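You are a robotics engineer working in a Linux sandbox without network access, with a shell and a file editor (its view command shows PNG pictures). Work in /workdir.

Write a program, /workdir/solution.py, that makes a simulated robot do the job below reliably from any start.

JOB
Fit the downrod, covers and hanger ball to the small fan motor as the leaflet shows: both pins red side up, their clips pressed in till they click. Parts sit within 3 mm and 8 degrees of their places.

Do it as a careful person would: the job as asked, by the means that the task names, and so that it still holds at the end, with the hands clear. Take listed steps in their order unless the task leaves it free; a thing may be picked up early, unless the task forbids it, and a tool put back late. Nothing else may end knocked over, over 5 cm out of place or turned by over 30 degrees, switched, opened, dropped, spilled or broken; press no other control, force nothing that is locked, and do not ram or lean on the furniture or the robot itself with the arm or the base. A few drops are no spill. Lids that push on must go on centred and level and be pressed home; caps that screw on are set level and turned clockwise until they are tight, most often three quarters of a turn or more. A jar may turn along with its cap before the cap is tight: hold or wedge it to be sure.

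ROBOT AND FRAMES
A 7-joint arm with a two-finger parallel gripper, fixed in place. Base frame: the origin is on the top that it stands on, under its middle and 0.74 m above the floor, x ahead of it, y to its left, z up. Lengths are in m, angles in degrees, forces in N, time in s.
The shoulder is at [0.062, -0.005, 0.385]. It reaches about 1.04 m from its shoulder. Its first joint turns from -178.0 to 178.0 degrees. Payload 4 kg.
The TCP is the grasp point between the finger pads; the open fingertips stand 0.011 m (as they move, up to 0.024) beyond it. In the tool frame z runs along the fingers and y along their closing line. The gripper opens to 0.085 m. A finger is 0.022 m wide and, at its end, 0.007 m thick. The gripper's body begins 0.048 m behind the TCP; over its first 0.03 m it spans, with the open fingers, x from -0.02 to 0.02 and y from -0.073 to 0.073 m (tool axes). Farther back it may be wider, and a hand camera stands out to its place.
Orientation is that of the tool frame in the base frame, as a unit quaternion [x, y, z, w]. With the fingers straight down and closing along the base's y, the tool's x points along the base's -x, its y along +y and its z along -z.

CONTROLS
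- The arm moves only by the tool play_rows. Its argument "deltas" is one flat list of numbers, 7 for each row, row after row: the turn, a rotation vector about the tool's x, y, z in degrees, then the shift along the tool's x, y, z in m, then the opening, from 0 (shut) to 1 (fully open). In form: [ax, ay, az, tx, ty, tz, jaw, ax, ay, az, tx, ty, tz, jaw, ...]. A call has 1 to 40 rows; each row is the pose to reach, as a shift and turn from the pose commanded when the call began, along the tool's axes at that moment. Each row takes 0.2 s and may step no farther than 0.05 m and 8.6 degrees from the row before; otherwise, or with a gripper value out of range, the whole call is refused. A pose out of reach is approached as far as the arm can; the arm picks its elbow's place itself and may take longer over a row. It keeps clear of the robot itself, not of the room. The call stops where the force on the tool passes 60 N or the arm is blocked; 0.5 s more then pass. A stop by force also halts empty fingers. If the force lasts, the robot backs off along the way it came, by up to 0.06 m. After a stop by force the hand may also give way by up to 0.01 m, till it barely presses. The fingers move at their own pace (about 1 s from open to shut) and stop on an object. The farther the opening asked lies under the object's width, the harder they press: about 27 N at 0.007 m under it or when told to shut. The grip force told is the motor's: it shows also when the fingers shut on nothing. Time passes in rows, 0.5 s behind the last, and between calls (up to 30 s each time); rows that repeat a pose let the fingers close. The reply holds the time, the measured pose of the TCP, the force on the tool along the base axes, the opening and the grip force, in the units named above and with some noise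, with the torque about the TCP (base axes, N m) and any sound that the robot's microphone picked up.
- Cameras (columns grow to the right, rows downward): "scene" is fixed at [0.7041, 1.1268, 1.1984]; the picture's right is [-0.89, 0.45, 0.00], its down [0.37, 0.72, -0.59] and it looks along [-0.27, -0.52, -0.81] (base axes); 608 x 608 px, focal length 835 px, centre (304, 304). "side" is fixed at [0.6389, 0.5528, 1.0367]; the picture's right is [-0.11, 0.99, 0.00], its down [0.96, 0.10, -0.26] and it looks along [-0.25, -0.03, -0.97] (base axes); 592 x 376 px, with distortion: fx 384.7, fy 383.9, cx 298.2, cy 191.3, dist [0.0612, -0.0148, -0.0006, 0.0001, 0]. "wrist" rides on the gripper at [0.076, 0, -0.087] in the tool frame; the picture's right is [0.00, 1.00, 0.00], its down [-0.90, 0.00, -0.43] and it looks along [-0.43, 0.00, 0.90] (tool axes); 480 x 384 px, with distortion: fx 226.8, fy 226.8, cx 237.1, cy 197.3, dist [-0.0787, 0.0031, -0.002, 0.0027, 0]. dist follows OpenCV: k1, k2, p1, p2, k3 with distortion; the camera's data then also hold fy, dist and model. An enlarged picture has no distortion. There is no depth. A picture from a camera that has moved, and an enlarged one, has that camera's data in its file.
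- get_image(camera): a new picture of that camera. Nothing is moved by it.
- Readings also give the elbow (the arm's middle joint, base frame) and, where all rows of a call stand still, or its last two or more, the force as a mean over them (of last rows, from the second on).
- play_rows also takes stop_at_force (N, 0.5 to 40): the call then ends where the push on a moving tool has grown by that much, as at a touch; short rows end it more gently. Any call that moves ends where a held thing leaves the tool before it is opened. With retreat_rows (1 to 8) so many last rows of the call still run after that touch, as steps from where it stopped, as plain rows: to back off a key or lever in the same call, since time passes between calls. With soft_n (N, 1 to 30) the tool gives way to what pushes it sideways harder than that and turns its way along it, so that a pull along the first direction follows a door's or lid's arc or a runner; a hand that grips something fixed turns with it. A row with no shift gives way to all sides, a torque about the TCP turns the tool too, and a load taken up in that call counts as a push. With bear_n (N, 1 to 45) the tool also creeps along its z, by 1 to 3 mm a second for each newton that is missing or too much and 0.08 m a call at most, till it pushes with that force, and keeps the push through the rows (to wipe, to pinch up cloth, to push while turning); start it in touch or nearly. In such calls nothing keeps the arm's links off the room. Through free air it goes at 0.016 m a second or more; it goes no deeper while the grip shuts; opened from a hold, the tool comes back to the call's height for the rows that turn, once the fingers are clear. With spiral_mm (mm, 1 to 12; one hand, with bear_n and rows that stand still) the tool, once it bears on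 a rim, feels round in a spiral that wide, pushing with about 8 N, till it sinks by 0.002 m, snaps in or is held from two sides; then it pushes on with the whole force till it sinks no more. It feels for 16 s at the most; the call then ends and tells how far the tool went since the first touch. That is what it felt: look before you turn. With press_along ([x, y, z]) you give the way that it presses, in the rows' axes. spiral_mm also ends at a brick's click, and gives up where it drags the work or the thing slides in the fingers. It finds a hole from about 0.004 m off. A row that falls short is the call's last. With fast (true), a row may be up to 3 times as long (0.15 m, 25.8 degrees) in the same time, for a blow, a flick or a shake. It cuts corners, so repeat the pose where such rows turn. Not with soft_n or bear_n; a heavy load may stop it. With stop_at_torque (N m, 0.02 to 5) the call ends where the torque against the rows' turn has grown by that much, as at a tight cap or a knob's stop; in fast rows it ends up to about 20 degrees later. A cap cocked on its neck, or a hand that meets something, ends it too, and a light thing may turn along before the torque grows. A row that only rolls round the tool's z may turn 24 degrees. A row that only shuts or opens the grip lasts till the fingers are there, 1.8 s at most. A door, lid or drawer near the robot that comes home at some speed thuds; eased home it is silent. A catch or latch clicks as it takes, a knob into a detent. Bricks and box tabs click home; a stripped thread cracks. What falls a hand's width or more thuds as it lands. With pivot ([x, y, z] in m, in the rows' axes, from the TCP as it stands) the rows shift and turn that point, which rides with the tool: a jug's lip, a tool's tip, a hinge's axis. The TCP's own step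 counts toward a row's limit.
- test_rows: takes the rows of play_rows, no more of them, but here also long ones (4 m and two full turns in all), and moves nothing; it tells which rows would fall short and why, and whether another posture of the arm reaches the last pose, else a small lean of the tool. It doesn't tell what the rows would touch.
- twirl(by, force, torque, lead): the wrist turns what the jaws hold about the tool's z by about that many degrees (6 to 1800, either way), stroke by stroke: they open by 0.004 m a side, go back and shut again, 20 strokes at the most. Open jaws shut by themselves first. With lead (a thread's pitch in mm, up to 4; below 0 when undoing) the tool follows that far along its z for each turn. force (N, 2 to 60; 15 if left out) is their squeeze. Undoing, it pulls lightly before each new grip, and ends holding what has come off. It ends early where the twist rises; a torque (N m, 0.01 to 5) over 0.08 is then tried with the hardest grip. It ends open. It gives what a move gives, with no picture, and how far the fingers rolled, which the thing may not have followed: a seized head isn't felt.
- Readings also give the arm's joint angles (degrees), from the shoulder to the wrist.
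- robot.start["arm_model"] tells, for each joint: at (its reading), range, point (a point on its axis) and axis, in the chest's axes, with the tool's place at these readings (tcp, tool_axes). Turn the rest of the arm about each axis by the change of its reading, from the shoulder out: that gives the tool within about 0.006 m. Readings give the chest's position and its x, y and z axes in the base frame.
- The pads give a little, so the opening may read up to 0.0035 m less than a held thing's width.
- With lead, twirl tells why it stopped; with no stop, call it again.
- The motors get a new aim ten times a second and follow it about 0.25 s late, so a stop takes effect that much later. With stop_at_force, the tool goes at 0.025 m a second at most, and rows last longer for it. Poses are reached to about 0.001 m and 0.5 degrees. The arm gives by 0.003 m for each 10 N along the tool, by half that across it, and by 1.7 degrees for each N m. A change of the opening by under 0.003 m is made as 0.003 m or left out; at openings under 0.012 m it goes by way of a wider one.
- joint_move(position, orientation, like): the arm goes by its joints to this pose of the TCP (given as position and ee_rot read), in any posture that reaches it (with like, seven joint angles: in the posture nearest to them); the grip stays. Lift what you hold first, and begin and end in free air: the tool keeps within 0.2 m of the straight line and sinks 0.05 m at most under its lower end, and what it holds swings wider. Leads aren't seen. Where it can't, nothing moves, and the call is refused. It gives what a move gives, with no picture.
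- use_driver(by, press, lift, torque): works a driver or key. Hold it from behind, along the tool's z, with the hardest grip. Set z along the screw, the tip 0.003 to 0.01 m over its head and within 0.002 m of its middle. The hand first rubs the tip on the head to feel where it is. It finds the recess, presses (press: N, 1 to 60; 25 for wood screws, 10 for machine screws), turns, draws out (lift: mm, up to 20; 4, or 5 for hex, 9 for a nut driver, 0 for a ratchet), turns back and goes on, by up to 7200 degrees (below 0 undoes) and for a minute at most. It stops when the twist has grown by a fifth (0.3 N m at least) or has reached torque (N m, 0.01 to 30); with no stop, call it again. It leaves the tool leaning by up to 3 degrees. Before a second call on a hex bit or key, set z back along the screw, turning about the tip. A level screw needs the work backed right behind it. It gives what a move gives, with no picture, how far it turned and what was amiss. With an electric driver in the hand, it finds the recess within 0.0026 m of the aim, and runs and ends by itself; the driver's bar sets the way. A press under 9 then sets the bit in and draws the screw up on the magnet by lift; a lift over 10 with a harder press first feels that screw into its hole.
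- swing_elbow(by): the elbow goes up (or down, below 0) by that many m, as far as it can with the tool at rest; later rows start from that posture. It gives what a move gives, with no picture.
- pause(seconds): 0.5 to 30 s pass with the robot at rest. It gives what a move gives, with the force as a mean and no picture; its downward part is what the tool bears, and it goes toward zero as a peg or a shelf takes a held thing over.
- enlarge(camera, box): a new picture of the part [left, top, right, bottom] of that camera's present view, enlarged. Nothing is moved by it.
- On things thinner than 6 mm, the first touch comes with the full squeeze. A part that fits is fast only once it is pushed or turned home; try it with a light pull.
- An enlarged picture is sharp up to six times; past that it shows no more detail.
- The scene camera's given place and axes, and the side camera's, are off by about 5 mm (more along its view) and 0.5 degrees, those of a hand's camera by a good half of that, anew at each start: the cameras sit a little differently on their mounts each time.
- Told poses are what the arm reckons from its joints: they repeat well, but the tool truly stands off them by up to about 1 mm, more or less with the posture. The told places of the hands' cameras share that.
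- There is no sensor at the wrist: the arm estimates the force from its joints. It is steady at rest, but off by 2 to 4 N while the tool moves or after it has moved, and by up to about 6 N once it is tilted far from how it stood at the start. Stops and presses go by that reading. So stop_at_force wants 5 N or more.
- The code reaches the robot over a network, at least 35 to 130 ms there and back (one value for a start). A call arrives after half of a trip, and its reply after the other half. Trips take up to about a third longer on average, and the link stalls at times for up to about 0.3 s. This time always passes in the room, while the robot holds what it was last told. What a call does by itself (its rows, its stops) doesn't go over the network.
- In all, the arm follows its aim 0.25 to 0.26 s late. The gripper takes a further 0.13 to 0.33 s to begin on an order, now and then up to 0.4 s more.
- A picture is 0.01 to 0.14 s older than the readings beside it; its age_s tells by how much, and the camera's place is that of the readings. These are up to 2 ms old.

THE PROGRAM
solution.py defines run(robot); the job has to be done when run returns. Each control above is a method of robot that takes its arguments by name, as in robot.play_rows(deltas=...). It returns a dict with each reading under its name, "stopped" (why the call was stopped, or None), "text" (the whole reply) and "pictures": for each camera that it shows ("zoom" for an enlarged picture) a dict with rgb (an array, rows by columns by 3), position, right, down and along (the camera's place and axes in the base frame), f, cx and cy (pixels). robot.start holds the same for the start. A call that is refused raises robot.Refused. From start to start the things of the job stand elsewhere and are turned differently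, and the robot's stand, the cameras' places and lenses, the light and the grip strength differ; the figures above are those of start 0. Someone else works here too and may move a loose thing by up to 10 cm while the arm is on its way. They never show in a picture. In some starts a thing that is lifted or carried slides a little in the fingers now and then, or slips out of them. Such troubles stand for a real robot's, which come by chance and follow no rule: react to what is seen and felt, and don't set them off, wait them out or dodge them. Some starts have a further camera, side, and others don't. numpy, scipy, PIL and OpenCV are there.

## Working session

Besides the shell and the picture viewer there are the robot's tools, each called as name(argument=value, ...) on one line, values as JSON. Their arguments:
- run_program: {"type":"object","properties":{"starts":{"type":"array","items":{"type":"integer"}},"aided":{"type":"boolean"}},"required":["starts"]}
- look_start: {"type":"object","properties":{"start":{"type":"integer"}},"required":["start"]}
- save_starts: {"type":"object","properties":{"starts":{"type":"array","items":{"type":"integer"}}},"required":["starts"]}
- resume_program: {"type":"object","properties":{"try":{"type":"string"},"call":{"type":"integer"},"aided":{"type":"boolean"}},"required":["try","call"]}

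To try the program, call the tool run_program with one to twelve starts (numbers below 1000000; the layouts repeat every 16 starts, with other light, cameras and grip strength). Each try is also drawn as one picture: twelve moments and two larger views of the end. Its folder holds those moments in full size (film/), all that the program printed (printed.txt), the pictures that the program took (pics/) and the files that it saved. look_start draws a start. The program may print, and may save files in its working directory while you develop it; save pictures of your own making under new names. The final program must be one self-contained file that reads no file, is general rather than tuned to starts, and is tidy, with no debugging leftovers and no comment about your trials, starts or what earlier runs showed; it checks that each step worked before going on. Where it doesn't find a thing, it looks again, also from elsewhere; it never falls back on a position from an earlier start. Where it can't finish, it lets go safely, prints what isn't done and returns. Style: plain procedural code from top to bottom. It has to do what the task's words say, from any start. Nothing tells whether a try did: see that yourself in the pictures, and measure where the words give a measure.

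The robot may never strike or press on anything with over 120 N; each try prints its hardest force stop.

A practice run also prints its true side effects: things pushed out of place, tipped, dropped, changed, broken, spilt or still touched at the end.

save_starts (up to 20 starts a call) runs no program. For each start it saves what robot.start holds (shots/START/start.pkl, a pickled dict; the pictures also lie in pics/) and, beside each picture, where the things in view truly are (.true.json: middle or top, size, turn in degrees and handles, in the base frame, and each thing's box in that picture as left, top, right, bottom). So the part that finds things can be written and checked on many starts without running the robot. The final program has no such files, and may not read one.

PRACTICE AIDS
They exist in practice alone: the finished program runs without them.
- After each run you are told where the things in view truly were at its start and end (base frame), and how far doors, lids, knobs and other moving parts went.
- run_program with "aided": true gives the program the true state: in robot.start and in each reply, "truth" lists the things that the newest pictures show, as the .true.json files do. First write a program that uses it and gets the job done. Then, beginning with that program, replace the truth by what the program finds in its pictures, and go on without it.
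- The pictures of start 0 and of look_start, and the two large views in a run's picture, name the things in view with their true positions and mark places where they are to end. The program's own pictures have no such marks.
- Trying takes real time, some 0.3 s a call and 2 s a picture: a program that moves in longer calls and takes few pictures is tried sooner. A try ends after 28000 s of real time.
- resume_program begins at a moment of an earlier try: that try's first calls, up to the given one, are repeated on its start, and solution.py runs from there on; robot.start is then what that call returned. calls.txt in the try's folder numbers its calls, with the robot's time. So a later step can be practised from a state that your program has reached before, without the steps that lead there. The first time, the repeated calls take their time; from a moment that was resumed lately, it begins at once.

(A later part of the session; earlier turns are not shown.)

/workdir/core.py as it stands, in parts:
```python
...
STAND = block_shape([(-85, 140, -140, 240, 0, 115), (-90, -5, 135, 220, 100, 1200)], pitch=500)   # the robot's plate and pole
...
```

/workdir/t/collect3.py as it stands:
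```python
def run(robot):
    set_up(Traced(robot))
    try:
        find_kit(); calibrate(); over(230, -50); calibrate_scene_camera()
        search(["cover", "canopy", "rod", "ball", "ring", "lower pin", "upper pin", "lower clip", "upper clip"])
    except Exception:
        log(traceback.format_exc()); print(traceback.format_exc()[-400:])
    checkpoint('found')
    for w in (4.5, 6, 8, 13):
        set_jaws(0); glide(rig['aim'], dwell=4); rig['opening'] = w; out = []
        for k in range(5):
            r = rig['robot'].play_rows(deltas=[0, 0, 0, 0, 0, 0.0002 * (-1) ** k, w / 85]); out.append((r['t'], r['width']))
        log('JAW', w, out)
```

```bash
cd /workdir; for s in 0 5 7 8 12 15; do echo == $s; grep -h "^recog\|^scene\|Trouble\|Error\|REFUSED" runs/013_start$s/log.txt | cut -c11-210; done; grep -h JAW runs/013_start0/log.txt runs/013_start5/log.txt
```

```text
== 0
 0.7 0.9 0.8] [-0.2  2.2 -3.2] [-0.5  0.1  0.5]
cover 0.85 (0.88, 0.94, ([[0.88, 0.9], [0.89, 1.0]], 0)) [184.2 -18.9   7.6] [-90.    0.1   0.1] others [0.85]
canopy 0.1 (0.22, 0.14, ([[0.23, 0.45], [0.2, 0.5]], 0)) [175.8  -8.6   8.4] [-90.    0.7   0.9] others [0.1]
rod 0.9 (0.96, 0.9, ([[0.98, 1.0], [0.95, 0.95]], 0)) [175.8  63.8  10.3] [26.  -0.  -0.1] others [0.9]
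ball 0.47 (0.66, 0.51, ([[0.68, 1.0], [0.65, 1.0]], 0)) [274.6  55.5   9.5] [-85.9   0.3  -0. ] others [0.47]
ball 0.45 (0.45, 1.0, ([[0.36, 0.28], [0.61, 0.14]], 0)) [178.6 -16.4  10. ] [-99.8   0.    0.3] others [0.45]
lower pin 0.73 (0.86, 0.74, ([[0.88, 1.0], [0.84, 1.0]], 6)) [220.2 122.   15.4] [-142.2  -15.3   -0.6] others [0.56, 0.41, 0.41, 0.34, 0.73, 0.49, 0.55, 0.41, 0.45, 0.34, 0.32, 0.31]
upper pin 0.7 (0.77, 0.84, ([[0.72, 1.0], [0.82, 1.0]], 0)) [222.2 119.3  21.2] [-144.8  -11.4   -2.1] others [0.61, 0.51, 0.49, 0.4, 0.48, 0.38, 0.34, 0.31, 0.7, 0.45, 0.49, 0.56]
lower clip 0.67 (0.67, 1.0, ([[0.93, 0.99], [0.41, 0.99]], 0)) [ -12.1 -111.5    7.5] [-91.5  -7.5   2.4] others [0.67]
upper clip 0.55 (0.55, 1.0, ([[0.88, 1.0], [0.22, 1.0]], 0)) [186.8 -63.4  10.9] [-87.   -1.4  -0.8] others [0.55]
canopy 0.93 (0.95, 0.96, ([[1.0, 0.71], [0.9, 0.76]], 0)) [-206.6   63.5    9.1] [-90.    0.1  -0.1] others [0.93]
ring 0.95 (0.95, 1.0, ([[0.96, 0.76], [0.94, 0.77]], 0)) [-262.5  -99.9   10. ] [-90.   -0.1   0.1] others [0.95]
ball 0.51 (0.67, 0.6, ([[0.69, 1.0], [0.66, 1.0]], 0)) [274.5  55.7   9.1] [-88.5   0.3  -0.1] others [0.51]
== 5
 0.7 0.9 0.9] [ 6.1  2.  -4.5] [-0.   0.1 -0.2]
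cover 0.81 (0.84, 0.95, ([[0.8, 1.0], [0.87, 1.0]], 0)) [348.6 -93.9   8.5] [-45.    0.1  -0. ] others [0.81, 0.35, 0.39]
rod 0.96 (0.96, 0.99, ([[0.95, 1.0], [0.98, 0.82]], 0)) [176.5  64.   10.5] [24.1 -0.1  0. ] others [0.96]
ball 0.6 (0.71, 0.75, ([[0.7, 1.0], [0.72, 1.0]], 0)) [274.9  55.1   9.9] [-44.9   0.2   0.1] others [0.6]
lower pin 0.8 (0.92, 0.8, ([[0.93, 1.0], [0.9, 1.0]], 0)) [237.9 106.6  17. ] [-12.5  -6.2  -1.2] others [0.8, 0.48, 0.74, 0.62, 0.65, 0.51, 0.69, 0.48, 0.53, 0.47, 0.45, 0.45]
upper pin 0.42 (0.5, 0.73, ([[0.52, 1.0], [0.47, 1.0]], 0)) [ -39.8 -178.5   17.6] [-176.5  -10.    88.2] others [0.36, 0.42, 0.38, 0.41, 0.33, 0.4, 0.36, 0.32, 0.41, 0.32, 0.33, 0.3]
upper pin 0.7 (0.79, 0.8, ([[0.74, 1.0], [0.84, 1.0]], 0)) [ 180.5 -203.4    8.6] [-33.5   7.3 -89.5] others [0.38, 0.52, 0.48, 0.5, 0.27, 0.34, 0.4, 0.4, 0.41, 0.61, 0.45, 0.7]
lower clip 0.52 (0.52, 1.0, ([[0.75, 1.0], [0.3, 1.0]], 6)) [402.  114.4   3.6] [-46.5   2.7  -2.7] others [0.52]
upper clip 0.63 (0.63, 1.0, ([[0.83, 0.92], [0.43, 0.96]], 6)) [ -78.3 -192.     0.8] [-60.8   4.2   1. ] others [0.63]
canopy 0.9 (0.9, 1.0, ([[0.95, 0.71], [0.86, 0.87]], 0)) [-230.5   63.6    9.2] [-45.    0.2   0.1] others [0.9]
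ring 0.92 (0.92, 1.0, ([[0.91, 0.73], [0.92, 0.75]], 0)) [-400.7   -6.5    0.2] [-45.   0.  -0.] others [0.92]
== 7
 0.7 0.8 0.9] [ 0.5  5.3 10.5] [-0.2  0.3 -0.3]
cover 0.86 (0.89, 0.95, ([[0.9, 1.0], [0.88, 1.0]], 0)) [ 328.  -180.2    7.7] [-90.    9.4  -4.5] others [0.44, 0.86, 0.29]
rod 0.94 (0.94, 1.0, ([[0.97, 1.0], [0.91, 0.95]], 0)) [177.   62.9  10.3] [24.6 -0.1 -0.5] others [0.94]
ball 0.58 (0.68, 0.77, ([[0.68, 1.0], [0.68, 1.0]], 0)) [275.1  55.3   9.9] [-88.5   0.2   0. ] others [0.58]
lower pin 0.7 (0.72, 0.95, ([[0.69, 1.0], [0.74, 1.0]], 0)) [133.3   8.3  16.7] [161.2  -7.    0.6] others [0.7, 0.52, 0.54, 0.5]
upper pin 0.8 (0.83, 0.94, ([[0.76, 1.0], [0.91, 1.0]], 0)) [ 202.  -101.2   17.6] [-122.1   -5.9   -2.1] others [0.8, 0.64, 0.74, 0.52]
lower clip 0.64 (0.64, 1.0, ([[0.94, 0.95], [0.35, 0.95]], 0)) [ -11.5 -112.6    5.9] [-91.4  -7.4   4.5] others [0.64]
upper clip 0.49 (0.49, 1.0, ([[0.73, 1.0], [0.26, 1.0]], 0)) [ 168.7 -111.9   10.1] [-91.5  -4.2   4.5] others [0.49]
upper clip 0.39 (0.39, 1.0, ([[0.67, 1.0], [0.11, 1.0]], 0)) [386.3  38.2  10.2] [-89.9  10.5  -1.8] others [0.39]
upper clip 0.68 (0.68, 1.0, ([[0.86, 0.95], [0.49, 0.96]], 6)) [164.4  -6.5   8.9] [-86.6   0.8   2.2] others [0.68]
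canopy 0.88 (0.9, 0.96, ([[1.0, 0.71], [0.81, 0.86]], 0)) [-343.4  -36.1    9.4] [-90.1   0.1  -0.2] others [0.88, 0.4, 0.44]
ring 0.93 (0.93, 1.0, ([[0.92, 0.51], [0.94, 0.77]], 0)) [ -97.9 -198.7    8. ] [-90.   14.1   0.3] others [0.93, 0.93, 0.37]
== 8
 0.7 0.8 0.9] [ 2.3  1.8 -1.7] [-0.  -0.   0.6]
cover 0.82 (0.86, 0.91, ([[0.8, 1.0], [0.93, 1.0]], 0)) [ 163.7 -123.6    8.1] [-45.1  -0.    0.1] others [0.82]
rod 0.87 (0.94, 0.87, ([[0.98, 1.0], [0.91, 0.95]], 0)) [175.8  63.8  10. ] [24.9 -0.  -0.1] others [0.87]
ball 0.59 (0.71, 0.71, ([[0.72, 1.0], [0.71, 1.0]], 0)) [274.8  55.2  10.2] [-45.    0.2   0.2] others [0.59]
lower pin 0.53 (0.63, 0.73, ([[0.75, 1.0], [0.51, 1.0]], 6)) [ 251.2 -198.6   12.4] [-90.9  -7.9   0.6] others [0.53, 0.39, 0.46, 0.31, 0.37, 0.33, 0.38, 0.34, 0.5, 0.32, 0.39, 0.31]
upper pin 0.36 (0.45, 0.66, ([[0.38, 0.96], [0.51, 0.93]], 0)) [ 239.2 -192.    13.8] [ 4.1 -4.7 88.7] others [0.29, 0.36, 0.34, 0.34, 0.25, 0.34, 0.3, 0.27, 0.25, 0.29, 0.31, 0.32]
upper pin 0.48 (0.58, 0.73, ([[0.7, 0.92], [0.46, 0.85]], 6)) [ 248.7 -192.6   22.6] [ -91.2    2.1 -177.6] others [0.37, 0.37, 0.44, 0.37, 0.36, 0.35, 0.4, 0.32, 0.32, 0.32, 0.48, 0.31]
upper pin 0.63 (0.72, 0.79, ([[0.62, 1.0], [0.81, 1.0]], 6)) [ 347.2 -146.7   18. ] [-127.3  -15.    -2.6] others [0.47, 0.31, 0.44, 0.35, 0.63, 0.43, 0.54, 0.34, 0.52, 0.33, 0.46, 0.37]
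lower clip 0.61 (0.61, 1.0, ([[0.83, 1.0], [0.38, 1.0]], 6)) [405.3 114.4   5. ] [-45.2   0.4   1.3] others [0.61]
upper clip 0.51 (0.51, 1.0, ([[0.86, 1.0], [0.15, 1.0]], 0)) [ 199.2 -150.3   10.5] [-43.7  -4.9  -2.4] others [0.51]
canopy 0.85 (0.91, 0.88, ([[1.0, 0.71], [0.83, 0.8]], 0)) [-209.1   49.9    8.7] [-45.1   0.2   0.1] others [0.85]
ring 0.94 (0.94, 1.0, ([[0.91, 0.76], [0.97, 0.77]], 0)) [-332.4  -96.3    8.8] [-45.1   0.1   0.3] others [0.94, 0.7, 0.87]
== 12
 0.6 0.8 0.9] [1.5 2.3 1.2] [ 0.5 -0.1  0.1]
cover 0.84 (0.85, 0.99, ([[0.81, 1.0], [0.88, 1.0]], 0)) [ 129.  -167.8    9.2] [135.   -0.1  -0. ] others [0.84, 0.38, 0.39]
rod 0.85 (0.94, 0.83, ([[0.91, 0.82], [0.98, 0.82]], 0)) [173.3  64.5  10. ] [25.3  0.3  0.1] others [0.85]
ball 0.62 (0.81, 0.62, ([[0.79, 1.0], [0.83, 1.0]], 0)) [275.2  55.6  10.5] [134.5  -0.1  -0.3] others [0.62]
ring 0.91 (0.91, 1.0, ([[0.9, 0.67], [0.93, 0.77]], 6)) [  14.  -195.     8.4] [136.1 -11.2 -11.2] others [0.37, 0.91, 0.3]
lower pin 0.67 (0.73, 0.87, ([[0.57, 1.0], [0.89, 0.82]], 0)) [208.7 121.2  17.4] [100.9  -6.2  -0.6] others [0.67, 0.51, 0.61, 0.44, 0.6, 0.59, 0.51, 0.44, 0.62, 0.45, 0.46, 0.39]
lower clip 0.68 (0.68, 1.0, ([[0.88, 1.0], [0.48, 1.0]], 0)) [ 103.7 -131.4   10.9] [138.    3.6  -1.9] others [0.68]
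upper clip 0.73 (0.73, 1.0, ([[0.79, 1.0], [0.67, 1.0]], 0)) [402.1 122.6  11.1] [120.3  -0.6   0.7] others [0.73]
canopy 0.87 (0.94, 0.87, ([[1.0, 0.71], [0.89, 0.8]], 0)) [-192.9   59.3    8.9] [135.   -0.1  -0.2] others [0.87]
upper pin 0.83 (0.91, 0.85, ([[0.88, 1.0], [0.94, 1.0]], 0)) [ -40.2 -137.2   16.7] [-3.7 -6.1  0.1] others [0.83, 0.48, 0.7, 0.6]
== 15
 0.7 0.9 0.9] [0.7 3.3 1.2] [-0.4  0.5 -0.5]
cover 0.84 (0.89, 0.92, ([[0.87, 0.97], [0.9, 1.0]], 0)) [  -5.6 -172.7    8.4] [-90.   -0.    0.1] others [0.84, 0.38, 0.32]
rod 0.69 (0.95, 0.55, ([[0.98, 1.0], [0.93, 0.95]], 0)) [175.6  64.2   9.5] [24.9  0.1 -0.1] others [0.69]
ball 0.44 (0.69, 0.39, ([[0.68, 1.0], [0.7, 1.0]], 0)) [275.   55.2   9.7] [-90.9   0.2  -0. ] others [0.44]
lower pin 0.85 (0.93, 0.86, ([[0.9, 1.0], [0.95, 1.0]], 0)) [ 258.3 -124.3   17. ] [-88.2  -6.3  -0.5] others [0.85, 0.59, 0.74, 0.52]
upper pin 0.66 (0.76, 0.79, ([[0.72, 1.0], [0.8, 1.0]], 6)) [ 258.1 -183.8   16.2] [ 63.  -19.6   0. ] others [0.56, 0.34, 0.41, 0.4, 0.66, 0.34, 0.58, 0.5, 0.44, 0.32, 0.34, 0.35]
lower clip 0.53 (0.53, 1.0, ([[0.84, 0.96], [0.22, 0.95]], 6)) [ 169.5 -111.7    6. ] [-88.5  -6.5   3.5] others [0.53]
upper clip 0.66 (0.66, 1.0, ([[0.97, 1.0], [0.35, 1.0]], 0)) [  17.1 -104.9    8.4] [-77.7   0.3  -1. ] others [0.66]
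canopy 0.78 (0.87, 0.82, ([[0.95, 0.76], [0.8, 0.83]], 0)) [-351.5    3.6    9.3] [-90.   -0.2   0.1] others [0.78, 0.36, 0.42]
ring 0.95 (0.95, 1.0, ([[0.96, 0.74], [0.94, 0.75]], 0)) [-217.6   44.8    9.5] [-90.   0.  -0.] others [0.95]
ball 0.29 (0.62, 0.13, ([[0.62, 0.47], [0.0, 0.0]], 6)) [  -5.5 -183.9   12. ] [-88.5  -3.7   0. ] others [0.29, 0.22, 0.29]
ball 0.47 (0.69, 0.46, ([[0.68, 1.0], [0.7, 1.0]], 0)) [274.6  55.8   9.4] [-89.2   0.5  -0.2] others [0.47]
ball 0.5 (0.73, 0.48, ([[0.77, 1.0], [0.69, 1.0]], 0)) [275.3  54.8  10. ] [-87.1  -0.    0.1] others [0.5]
JAW 4.5 [(80.8, 0.004), (81.7, 0.004), (82.5, 0.004), (83.3, 0.004), (84.1, 0.004)]
JAW 6 [(88.5, 0.0061), (89.4, 0.0061), (90.2, 0.0061), (91.0, 0.0061), (91.8, 0.0061)]
JAW 8 [(95.9, 0.008), (96.7, 0.008), (97.5, 0.008), (98.3, 0.008), (99.1, 0.008)]
JAW 13 [(103.3, 0.0128), (104.2, 0.0128), (105.0, 0.0128), (105.8, 0.0128), (106.6, 0.0128)]
JAW 4.5 [(72.2, 0.0039), (73.0, 0.0039), (73.8, 0.0039), (74.6, 0.0039), (75.4, 0.0039)]
JAW 6 [(79.5, 0.0059), (80.3, 0.0059), (81.0, 0.0059), (81.8, 0.0059), (82.6, 0.0059)]
JAW 8 [(86.6, 0.0082), (87.4, 0.0082), (88.2, 0.0082), (89.0, 0.0082), (89.8, 0.0082)]
JAW 13 [(94.2, 0.0129), (95.0, 0.0129), (95.8, 0.0129), (96.6, 0.0129), (97.4, 0.0129)]
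```

```bash
cd /workdir
grep -n -B2 "^recognise" runs/013_start8/log.txt | grep -A0 "view\|recognise" | cut -c1-60 | tr '\n' ' ' | cut -c1-1500; echo; grep -B3 "^recognise ball" runs/013_start15/log.txt | grep view | tr '\n' ' '
```

```text
50-   view 13 scene 51:recognise cover 0.82 (0.86, 0.91, ([[0.8, 1.0], [0.93, 1. -- 55-   view 15 scene 56:recognise rod 0.87 (0.94, 0.87, ([[0.98, 1.0], [0.91, 0.9 -- 60-   view 17 scene 61:recognise ball 0.59 (0.71, 0.71, ([[0.72, 1.0], [0.71, 1. -- 65-   view 19 scene 66:recognise lower pin 0.53 (0.63, 0.73, ([[0.75, 1.0], [0.5 -- 70-   view 21 scene 71:recognise upper pin 0.36 (0.45, 0.66, ([[0.38, 0.96], [0. -- 75-   view 23 scene 76:recognise upper pin 0.48 (0.58, 0.73, ([[0.7, 0.92], [0.4 -- 80-   view 25 scene 81:recognise upper pin 0.63 (0.72, 0.79, ([[0.62, 1.0], [0.8 -- 85-   view 27 scene 86:recognise lower clip 0.61 (0.61, 1.0, ([[0.83, 1.0], [0.3 -- 90-   view 29 scene 91:recognise upper clip 0.51 (0.51, 1.0, ([[0.86, 1.0], [0.1 -- 102-   view 32 scene 103:recognise canopy 0.85 (0.91, 0.88, ([[1.0, 0.71], [0.83, -- 128-   view 37 scene 129:recognise ring 0.94 (0.94, 1.0, ([[0.91, 0.76], [0.97, 0 

   view 16 wrist    view 17 scene    view 32 wrist    view 33 scene    view 35 wrist    view 36 scene    view 39 wrist    view 40 scene 
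```

```bash
cd /workdir; ls -la . src t; wc -l src/*.py; cat build.sh
```

```text
.:
total 220
drwxr-xr-x 11 agent agent  4096 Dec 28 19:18 .
drwxr-xr-x 22 root  root   4096 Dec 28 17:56 ..
drwxr-xr-x  2 agent agent  4096 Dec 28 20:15 __pycache__
-rwxr-xr-x  1 agent agent   305 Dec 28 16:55 build.sh
-rw-r--r--  1 agent agent 67243 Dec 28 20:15 core.py
-rw-r--r--  1 agent agent  6685 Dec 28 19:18 dev.py
-rw-r--r--  1 agent agent  2054 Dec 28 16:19 lib0.py
-rw-r--r--  1 agent agent   639 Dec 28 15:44 mont.py
drwxr-xr-x  2 agent agent  4096 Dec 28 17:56 pics
drwxr-xr-x 32 agent agent  4096 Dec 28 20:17 runs
drwxr-xr-x 34 agent agent  4096 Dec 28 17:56 shots
-rw-r--r--  1 agent agent 71210 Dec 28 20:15 solution.py
drwxr-xr-x  2 agent agent  4096 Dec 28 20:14 src
drwxr-xr-x  2 agent agent  4096 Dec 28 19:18 src_v1
drwxr-xr-x  3 agent agent  4096 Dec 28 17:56 start0
-rw-r--r--  1 agent agent   306 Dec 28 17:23 sv.py
drwxr-xr-x  2 agent agent  4096 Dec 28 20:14 t
-rw-r--r--  1 agent agent  1032 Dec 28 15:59 tab.py
drwxr-xr-x  2 agent agent  4096 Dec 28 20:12 v

src:
total 92
drwxr-xr-x  2 agent agent  4096 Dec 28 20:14 .
drwxr-xr-x 11 agent agent  4096 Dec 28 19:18 ..
-rw-r--r--  1 agent agent  2731 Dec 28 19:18 a_head.py
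-rw-r--r--  1 agent agent  6846 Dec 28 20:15 b_shapes.py
-rw-r--r--  1 agent agent  5366 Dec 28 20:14 b_shapes2.py
-rw-r--r--  1 agent agent 14156 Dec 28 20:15 c_vision.py
-rw-r--r--  1 agent agent 15759 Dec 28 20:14 d_arm.py
-rw-r--r--  1 agent agent  8387 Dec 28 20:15 e_plan.py
-rw-r--r--  1 agent agent  4467 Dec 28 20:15 f_kit.py
-rw-r--r--  1 agent agent  9531 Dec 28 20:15 g_find.py

t:
total 84
drwxr-xr-x  2 agent agent 4096 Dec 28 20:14 .
drwxr-xr-x 11 agent agent 4096 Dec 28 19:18 ..
-rw-r--r--  1 agent agent  744 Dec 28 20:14 cal1.py
-rw-r--r--  1 agent agent  548 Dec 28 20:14 cal2.py
-rw-r--r--  1 agent agent 1400 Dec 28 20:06 col1.py
-rw-r--r--  1 agent agent 1780 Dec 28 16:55 collect.py
-rw-r--r--  1 agent agent  387 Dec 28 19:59 collect2.py
-rw-r--r--  1 agent agent  645 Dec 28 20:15 collect3.py
-rw-r--r--  1 agent agent  860 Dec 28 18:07 dbg1.py
-rw-r--r--  1 agent agent  620 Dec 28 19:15 dbg2.py
-rw-r--r--  1 agent agent 1099 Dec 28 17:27 fit1.py
-rw-r--r--  1 agent agent 1183 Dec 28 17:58 fit2.py
-rw-r--r--  1 agent agent 1408 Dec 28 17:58 fit3.py
-rw-r--r--  1 agent agent 1439 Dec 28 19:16 fit4.py
-rw-r--r--  1 agent agent  451 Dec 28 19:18 kit1.py
-rw-r--r--  1 agent agent  468 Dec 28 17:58 lens.pkl
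-rw-r--r--  1 agent agent 7579 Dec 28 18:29 mech.py
-rw-r--r--  1 agent agent 1740 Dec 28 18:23 plan1.py
-rw-r--r--  1 agent agent 1035 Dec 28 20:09 scan1.py
-rw-r--r--  1 agent agent 3322 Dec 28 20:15 trace.py
   96 src/a_head.py
  134 src/b_shapes.py
   86 src/b_shapes2.py
  279 src/c_vision.py
  337 src/d_arm.py
  168 src/e_plan.py
   98 src/f_kit.py
  197 src/g_find.py
 1395 total
#!/bin/bash
# build.sh [test.py]: concatenates src into solution.py (with dev tracing and a test's run() if given); always refreshes core.py
cd /workdir; cat src/*.py > core.py
if [ -n "$1" ]; then cat core.py t/trace.py $1 > solution.py; else cp core.py solution.py; fi
python3 -m py_compile solution.py
```

```bash
cd /workdir; cat src/a_head.py src/b_shapes.py src/b_shapes2.py
```

```text
"""Fits the downrod, pins, clips, covers and hanger ball to the fan motor.

Lengths are in mm, angles in degrees, poses are 4 x 4 matrices in the base frame.
The kit frame has its origin on the table under the motor's axis, x along the
coupling's cross hole towards the downrod's holder and y towards the leaflet.
Parts are measured by fitting their outlines to the edges in enlarged pictures.
"""
from itertools import islice, product

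import cv2
import numpy as np
from scipy.linalg import block_diag
from scipy.spatial.transform import Rotation

X, Y, Z = np.eye(3)
FULL_OPENING = 85.0
BOARD_TOP = 9.0
ROD_HOLDER = (175, 65)
CLIP_BLOCKS = ((-145, -112), (-205, -112))
LOWER_HOLE = 107.0     # height of the coupling's cross hole
BALL_HOLE = 32.0       # height of the ball's cross hole over its foot
SLEEVE = 16.0          # outer radius of the coupling and of the ball's neck
PIN_LENGTH = 43.2      # from the head to the tip
PIN_HOLE = 36.55       # from the head to the hole for the clip
WIRE = 1.4

rig = {}      # the robot, its last reading, the pose last commanded, the cameras' corrections
things = {}   # what has been found, by name


class Trouble(Exception):
    """A step did not work."""


# ---------------------------------------------------------------- poses

def unit(v):
    return v / np.maximum(np.linalg.norm(v, axis=-1, keepdims=True), 1e-9)


def shift(x, y=None, z=None):
    T = np.eye(4)
    T[:3, 3] = x if y is None else (x, y, z)
    return T


def turn(axis, degrees=1.0):
    T = np.eye(4)
    T[:3, :3] = cv2.Rodrigues(np.radians(degrees) * np.asarray(axis, float))[0]
    return T


def inverse(T):
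    return np.linalg.inv(T)


def carry(T, points):
    return np.asarray(points, float) @ T[:3, :3].T + T[:3, 3]


def turn_vector(T):
    return Rotation.from_matrix(T[:3, :3]).as_rotvec(degrees=True)


def turned_about(T, point, rotation):
    return shift(point) @ rotation @ shift(-np.asarray(point)) @ T


def angle_between(a, b):
    return float(np.degrees(np.arccos(np.clip(unit(a) @ unit(b), -1, 1))))


def aligning(a, b):
    """The least turn that brings direction a onto b."""
    return turn(unit(np.cross(a, b)), angle_between(a, b))


def heading(v):
    return float(np.degrees(np.arctan2(v[1], v[0])))


def wrapped(degrees, period=360.0):
    return (degrees + period / 2) % period - period / 2


def apart(A, B):
    """Distance and angle between two poses."""
    D = inverse(A) @ B
    return float(np.linalg.norm(D[:3, 3])), float(np.linalg.norm(turn_vector(D)))


def hand_turn(azimuth, lean=0.0):
    """Fingers down with the camera towards the azimuth; the hand leans that way too, or away if lean < 0."""
    return turn(Z, azimuth) @ turn(Y, lean) @ turn(X, 180)


# ---------------------------------------------------------------- shapes

def stroke(corners, pitch=1.0):
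    """Points with tangents (rows of six) along a line through the corners."""
    corners, rows = np.asarray(corners, float), []
    for a, b in zip(corners, corners[1:]):
        count = max(1, round(np.linalg.norm(b - a) / pitch))
        rows += [np.r_[a + (b - a) * (k + 0.5) / count, unit(b - a)] for k in range(count)]
    return np.array(rows)


def circle(radius, z, count=48):
    a = np.linspace(0, 2 * np.pi, count, endpoint=False)
    return np.c_[radius * np.cos(a), radius * np.sin(a), np.full(count, z), -np.sin(a), np.cos(a), np.zeros(count)]


def rectangle(x0, x1, y0, y1, z, pitch=1.0):
    return stroke([(x0, y0, z), (x1, y0, z), (x1, y1, z), (x0, y1, z), (x0, y0, z)], pitch)


def moved(T, rows):
    return np.c_[carry(T, rows[:, :3]), rows[:, 3:] @ T[:3, :3].T]


def both_sides(rows):
    return np.vstack([rows, moved(turn(Z, 180), rows)])


def cross_hole(wall, radius, z):
    """The rims of a hole along x through a tube about z."""
    a = np.linspace(0, 2 * np.pi, 25)
    y = radius * np.cos(a)
    return both_sides(stroke(np.c_[np.sqrt(wall ** 2 - y ** 2), y, z + radius * np.sin(a)], 9))


def box_distance(points, middle, half):
    over = np.abs(points - middle) - half
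    return np.linalg.norm(np.maximum(over, 0), axis=-1) + np.minimum(over.max(axis=-1), 0)


def turned_shape(profile, rims, flanks, marks=(), pitch=2.0):
    """A part that is round about z.

    profile: its section as (radius, z) corners, anticlockwise; rims: the corners that show as circles;
    flanks: the sides, by their first corner, that show as silhouettes; marks: further edges."""
    profile = np.asarray(profile, float)
    radius, low, high = profile[:, 0].max(), profile[:, 1].min(), profile[:, 1].max()
    section = np.zeros((int(5 * (high - low)) + 21, int(5 * radius) + 11), np.uint8)
    cv2.fillPoly(section, [np.round(5 * (profile - [0, low - 2])).astype(np.int32)], 1)
    field = (cv2.distanceTransform(1 - section, cv2.DIST_L2, 5) - cv2.distanceTransform(section, cv2.DIST_L2, 5)) / 5

    def distance(points):
        r, z = np.hypot(points[..., 0], points[..., 1]), points[..., 2]
        r_in, z_in = np.minimum(r, radius + 1.8), np.clip(z, low - 1.8, high + 1.8)
        return field[(5 * (z_in - low + 2) + 0.5).astype(int), (5 * r_in + 0.5).astype(int)] + np.hypot(r - r_in, z - z_in)

    flat = np.c_[profile, np.zeros(len(profile))]
    return dict(lines=np.vstack([circle(*profile[k], int(36 + profile[k, 0])) for k in rims] + list(marks)),
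                flanks=np.vstack([stroke(flat[k:k + 2], pitch) for k in flanks]), axis=np.eye(4), plain=not marks,
                distance=distance, solid=lambda points: distance(points) < -0.45,
                skin=np.vstack([circle(r, z, 12)[:, :3] for r, z in np.r_[profile, stroke(flat, 15)[:, :2]]]),
                bound=(np.array([0, 0, (low + high) / 2]), np.hypot(radius, (high - low) / 2)))


def block_shape(blocks, lines=np.zeros((0, 6)), pitch=7.0):
    """A part made of blocks, each (x0, x1, y0, y1, z0, z1), with the edges that show."""
    spans = np.sort(np.asarray(blocks, float).reshape(-1, 3, 2), axis=2)
    skin = []
    for span in spans:
        grid = np.stack(np.meshgrid(*[np.linspace(a, b, int((b - a) / pitch) + 2) for a, b in span]), -1).reshape(-1, 3)
        skin.append(grid[np.any((grid == span[:, 0]) | (grid == span[:, 1]), axis=1)])
    low, high = spans[:, :, 0].min(axis=0), spans[:, :, 1].max(axis=0)

    def solid(points):
        inside, (x, y, z) = np.zeros(points.shape[:-1], bool), np.moveaxis(points, -1, 0)
        for (x0, x1), (y0, y1), (z0, z1) in spans + [0.45, -0.45]:
            inside |= (x > x0) & (x < x1) & (y > y0) & (y < y1) & (z > z0) & (z < z1)
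        return inside

    return dict(lines=lines, solid=solid, skin=np.vstack(skin), bound=((low + high) / 2, np.linalg.norm(high - low) / 2),
                distance=lambda points: np.min([box_distance(points, s.mean(axis=1), np.ptp(s, axis=1) / 2) for s in spans], axis=0))


def edges_from(shape, eye):
    """Points and tangents of a shape's edges and of its silhouette as seen from the eye."""
    rows = [shape["lines"]]
    if "flanks" in shape:
        e = carry(inverse(shape["axis"]), eye)
        r, z, _, dr, dz, _ = shape["flanks"].T
        cosine = (r + dr / dz * (e[2] - z)) / max(np.hypot(e[0], e[1]), 1e-6)
        r, z, dr, dz, cosine = (v[np.abs(cosine) < 0.97] for v in (r, z, dr, dz, cosine))
        for side in (-1, 1):
            a = np.arctan2(e[1], e[0]) + side * np.arccos(cosine)
            points = np.c_[r * np.cos(a), r * np.sin(a), z]
            normals = np.c_[dz * np.cos(a), dz * np.sin(a), -dr]
            rows.append(moved(shape["axis"], np.c_[points, unit(np.cross(normals, e - points))]))
    rows = np.vstack(rows)
    return rows[:, :3], rows[:, 3:]


def fingertip(width):
    """How far the fingertips stand beyond the TCP at this opening."""
    return float(np.sqrt(57.15 ** 2 - (width / 2 - 5.7) ** 2) - 32.4)


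def hand_shape(width):
    width = round(2 * width) / 2
    if ("hand", width) not in rig:
        half, tip = width / 2, fingertip(width)
        blocks = [(-20, 20, -42, 42, -85, -48), (-39, 39, -39, 39, -190, -82), (-60, -37, -15, 15, -120, -79),
                  (62, 98, -14, 14, -116, -80), (39, 62, -8, 8, -128, -100), (39, 77, -46, 46, -180, -135)]
        for s in (-1, 1):
            blocks += [(-11, 11, s * half, s * (half + 6.6), tip - 37.5, tip),
                       (-7, 7, s * (half + 6), s * (half + 13.3), tip - 44, tip - 5.5),
                       (-13, 13, s * (half + 2), s * (half + 31), tip - 56, tip - 43)]
            for k in (0.2, 0.5, 0.8):
                inner, outer, z = np.array([half + 4, half + 33, tip - 54]) * (1 - k) + k * np.array([7, 57 + 0.4 * half, -66])
                blocks += [(-19.5, 19.5, s * inner, s * (inner + 20), z - 9, z + 5), (-11, 11, s * inner, s * outer, z - 9, z + 5)]
        rig["hand", width] = block_shape(blocks, pitch=9.0)
    return rig["hand", width]


def fingers_shape(width):
    """The edges of the fingers that the wrist camera sees."""
    half, tip, lines = width / 2 + 0.1, fingertip(width), []
    for s in (-1, 1):
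        inner, outer = s * (half + 1.6), s * (half + 6.65)
        lines += [stroke([(x, y, tip - 36.5), (x, y, tip - 4)]) for x, y in ((11, inner), (11, outer), (-11, s * half))]
        lines += [stroke([(x, inner, z), (x, outer, z)], 0.3)[2:-2] for x, z in ((11, tip - 37.45), (10.1, tip - 0.9))]
        lines.append(stroke([(6.8, s * (half + 13.7), tip - 30), (6.8, s * (half + 13.7), tip - 12)]))
        lines.append(stroke([(6.8, s * (half + 8), tip - 5.65), (6.8, s * (half + 10.5), tip - 5.65)], 0.3))
    return dict(hand_shape(width), lines=np.vstack(lines))


def motor_shape():
    return turned_shape(
        [(0, 9), (90, 9), (105, 30), (105, 52), (98, 66), (80, 76), (50, 81), (28, 82), (28, 84), (16, 84),
         (16, 123), (13.7, 123), (11.2, 120), (11.2, 91), (0, 91)], rims=(8, 10, 11, 12), flanks=(9,), pitch=1.2,
        marks=[both_sides(rectangle(16.5, 26.5, -1.5, 1.5, 84.2, 0.5)), cross_hole(16, 3.35, LOWER_HOLE)])


def board_shape():
    lines = np.vstack([rectangle(-360, 360, -190, 130, z, 7) for z in (0, BOARD_TOP)])
    return block_shape([(-360, 360, -190, 130, 0, BOARD_TOP)], lines, pitch=50)


def holders_shape():
    """The rod's holder, the clips' blocks and the two pin rests, in the kit frame."""
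    x, y = ROD_HOLDER
    blocks = [(x - a, x + a, y - b, y + b, BOARD_TOP, 33) for a, b in ((19, 7), (17, 12), (12, 17), (7, 19))]
    blocks += [(x - 12, x + 12, y - 12, y + 12, BOARD_TOP, 24) for x, y in CLIP_BLOCKS]
    for y in (-42, -124):
        blocks += [(159, 171, y - 9, y + 9, BOARD_TOP, 25), (191, 199, y - 4, y + 4, BOARD_TOP, 17)]
    return block_shape(blocks, pitch=20)


def rod_shape():
    line = [stroke([(10.75, y, 24), (10.75, y, 128)], 2.5) for y in (-0.8, 0.8)]
    return turned_shape([(8.4, 0), (10.65, 0), (10.65, 151.6), (10.4, 152), (8.4, 152)], rims=(1, 3, 4), flanks=(1,),
                        marks=[both_sides(np.vstack(line)), cross_hole(10.65, 3.35, 16), cross_hole(10.65, 3.35, 136)])


def cover_shape():
    return turned_shape([(41, 0), (43.2, 0), (41.2, 8), (40.2, 18), (39.2, 35), (37.2, 52), (32.7, 62), (18, 62), (18, 79.5),
                         (13.55, 88), (11.6, 88), (11.6, 62), (14, 58), (30, 58), (35, 35)],
                        rims=(1, 6, 9, 10), flanks=(1, 2, 3, 4, 5, 7, 8))


def ring_shape():
    return turned_shape([(20.5, 0), (29, 0), (29, 10), (20.5, 10), (18.7, 8), (18.7, 2)],
                        rims=(0, 1, 2, 3, 4, 5), flanks=(1,), pitch=1.0)


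def canopy_shape():
    return turned_shape([(19, 0), (27.05, 0), (27.05, 13), (39.5, 20), (51, 30), (56.4, 41), (60.15, 52), (58.7, 52), (53, 41),
                         (47, 31.5), (37, 22.5), (26, 15), (24, 3), (19, 2)], rims=(1, 6, 13), flanks=(1, 2, 3, 4, 5))


def ball_shape():
    return turned_shape([(11.2, 0), (16.7, 0), (21, 8), (23.1, 18.8), (16, 18.8), (16, 50.2), (15, 51.2), (6.9, 51.2),
                         (6.9, 48), (11.2, 48)], rims=(3, 6, 7), flanks=(1, 2, 4), pitch=1.2,
                        marks=[both_sides(rectangle(8.1, 14.3, -1.6, 1.6, 51.4, 0.5)), cross_hole(16, 3.3, BALL_HOLE)])


def pin_shape():
    """Origin where the shank leaves the head; the shank runs along -x and the red face looks along z."""
    shank = turned_shape([(0, -PIN_LENGTH), (1.3, -PIN_LENGTH), (3, -39.4), (3, 0), (0, 0)], rims=(1,), flanks=(1, 2), pitch=0.8)
    axis, a = turn(Y, 90), np.linspace(0, 2 * np.pi, 25)
    hole = stroke(np.c_[1.62 * np.cos(a) - PIN_HOLE, 1.62 * np.sin(a), np.sqrt(9 - (1.62 * np.sin(a)) ** 2)], 9)
    head = block_shape([(0, 11, -6, 6, -7, 7)], pitch=6)
    corners = np.array([(x, y, z) for x in (0.27, 10.7) for y in (-5.75, 5.75) for z in (-6.75, 6.75)])
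    edges = [stroke([corners[i], corners[i + k]], 0.8)[1:-1] for k in (1, 2, 4) for i in range(8) if not i & k]
    lines = [moved(axis, shank["lines"][::3]), hole, moved(turn(X, 180), hole), *edges,
             rectangle(0.78, 10.2, -5.25, 5.25, 7.1, 0.6)]
    return dict(lines=np.vstack(lines), flanks=shank["flanks"], axis=axis, bound=(np.array([-16.0, 0, 0]), 29.0),
                solid=lambda points: head["solid"](points) | shank["solid"](points @ axis[:3, :3]),
                distance=lambda points: np.minimum(head["distance"](points), shank["distance"](points @ axis[:3, :3])),
                skin=np.vstack([head["skin"], carry(axis, shank["skin"][::3])]))


def clip_shape():
    """Origin at the tip of the straight leg; the loop stands along z and bulges along y."""
    course = [(0, 0), (0, 24.3), (-1.2, 27.5), (-3, 30.2), (-3.4, 33.8), (-2.8, 37.5), (0, 39.8), (3.6, 40.6), (6.9, 39.5),
              (9.4, 37), (9.8, 34), (8.8, 29.3), (6.9, 24), (1.8, 14.4), (2.2, 12.8), (4.5, 10), (4.2, 6.5), (7.2, 0)]
    wire = stroke([(0, y, z) for y, z in course], 0.6)
    return dict(block_shape([(-0.7, 0.7, -4, 10.5, 0, 41.3)], wire), wire=True, solid=lambda points: points[..., 0] > np.inf)


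SHAPES = dict(motor=motor_shape(), board=board_shape(), holders=holders_shape(), rod=rod_shape(), cover=cover_shape(),
              ring=ring_shape(), canopy=canopy_shape(), ball=ball_shape(), pin=pin_shape(), clip=clip_shape())
STAND = block_shape([(-85, 140, -140, 240, 0, 115), (-90, -5, 135, 220, 100, 1200)], pitch=500)   # the robot's plate and pole

# Colours, points that have them, and the way that these must face to be seen, if any.
PAINT = dict(
    rod=[("white", circle(5, z, 4)[:, :3], None) for z in (50, 120)], cover=[("white", circle(26, 45, 10)[:, :3], None)],
    ring=[("brass", circle(24, 6, 10)[:, :3], None)], canopy=[("white", circle(44, 26, 10)[:, :3], None)],
    ball=[("black", circle(14, 20, 10)[:, :3], None)], clip=[],
    pin=[("grey", np.outer(range(-32, -2, 6), X), None), ("other", carry(shift(-20, 0, 0) @ turn(Y, 90), circle(11, 0, 10)[:, :3]), None)] + [
        ("grey" if roll else "red", carry(turn(X, roll), circle(2, 6.5, 4)[:, :3] + 5.5 * X), turn(X, roll)[:3, 2])
        for roll in (0, 90, 180, 270)])
```

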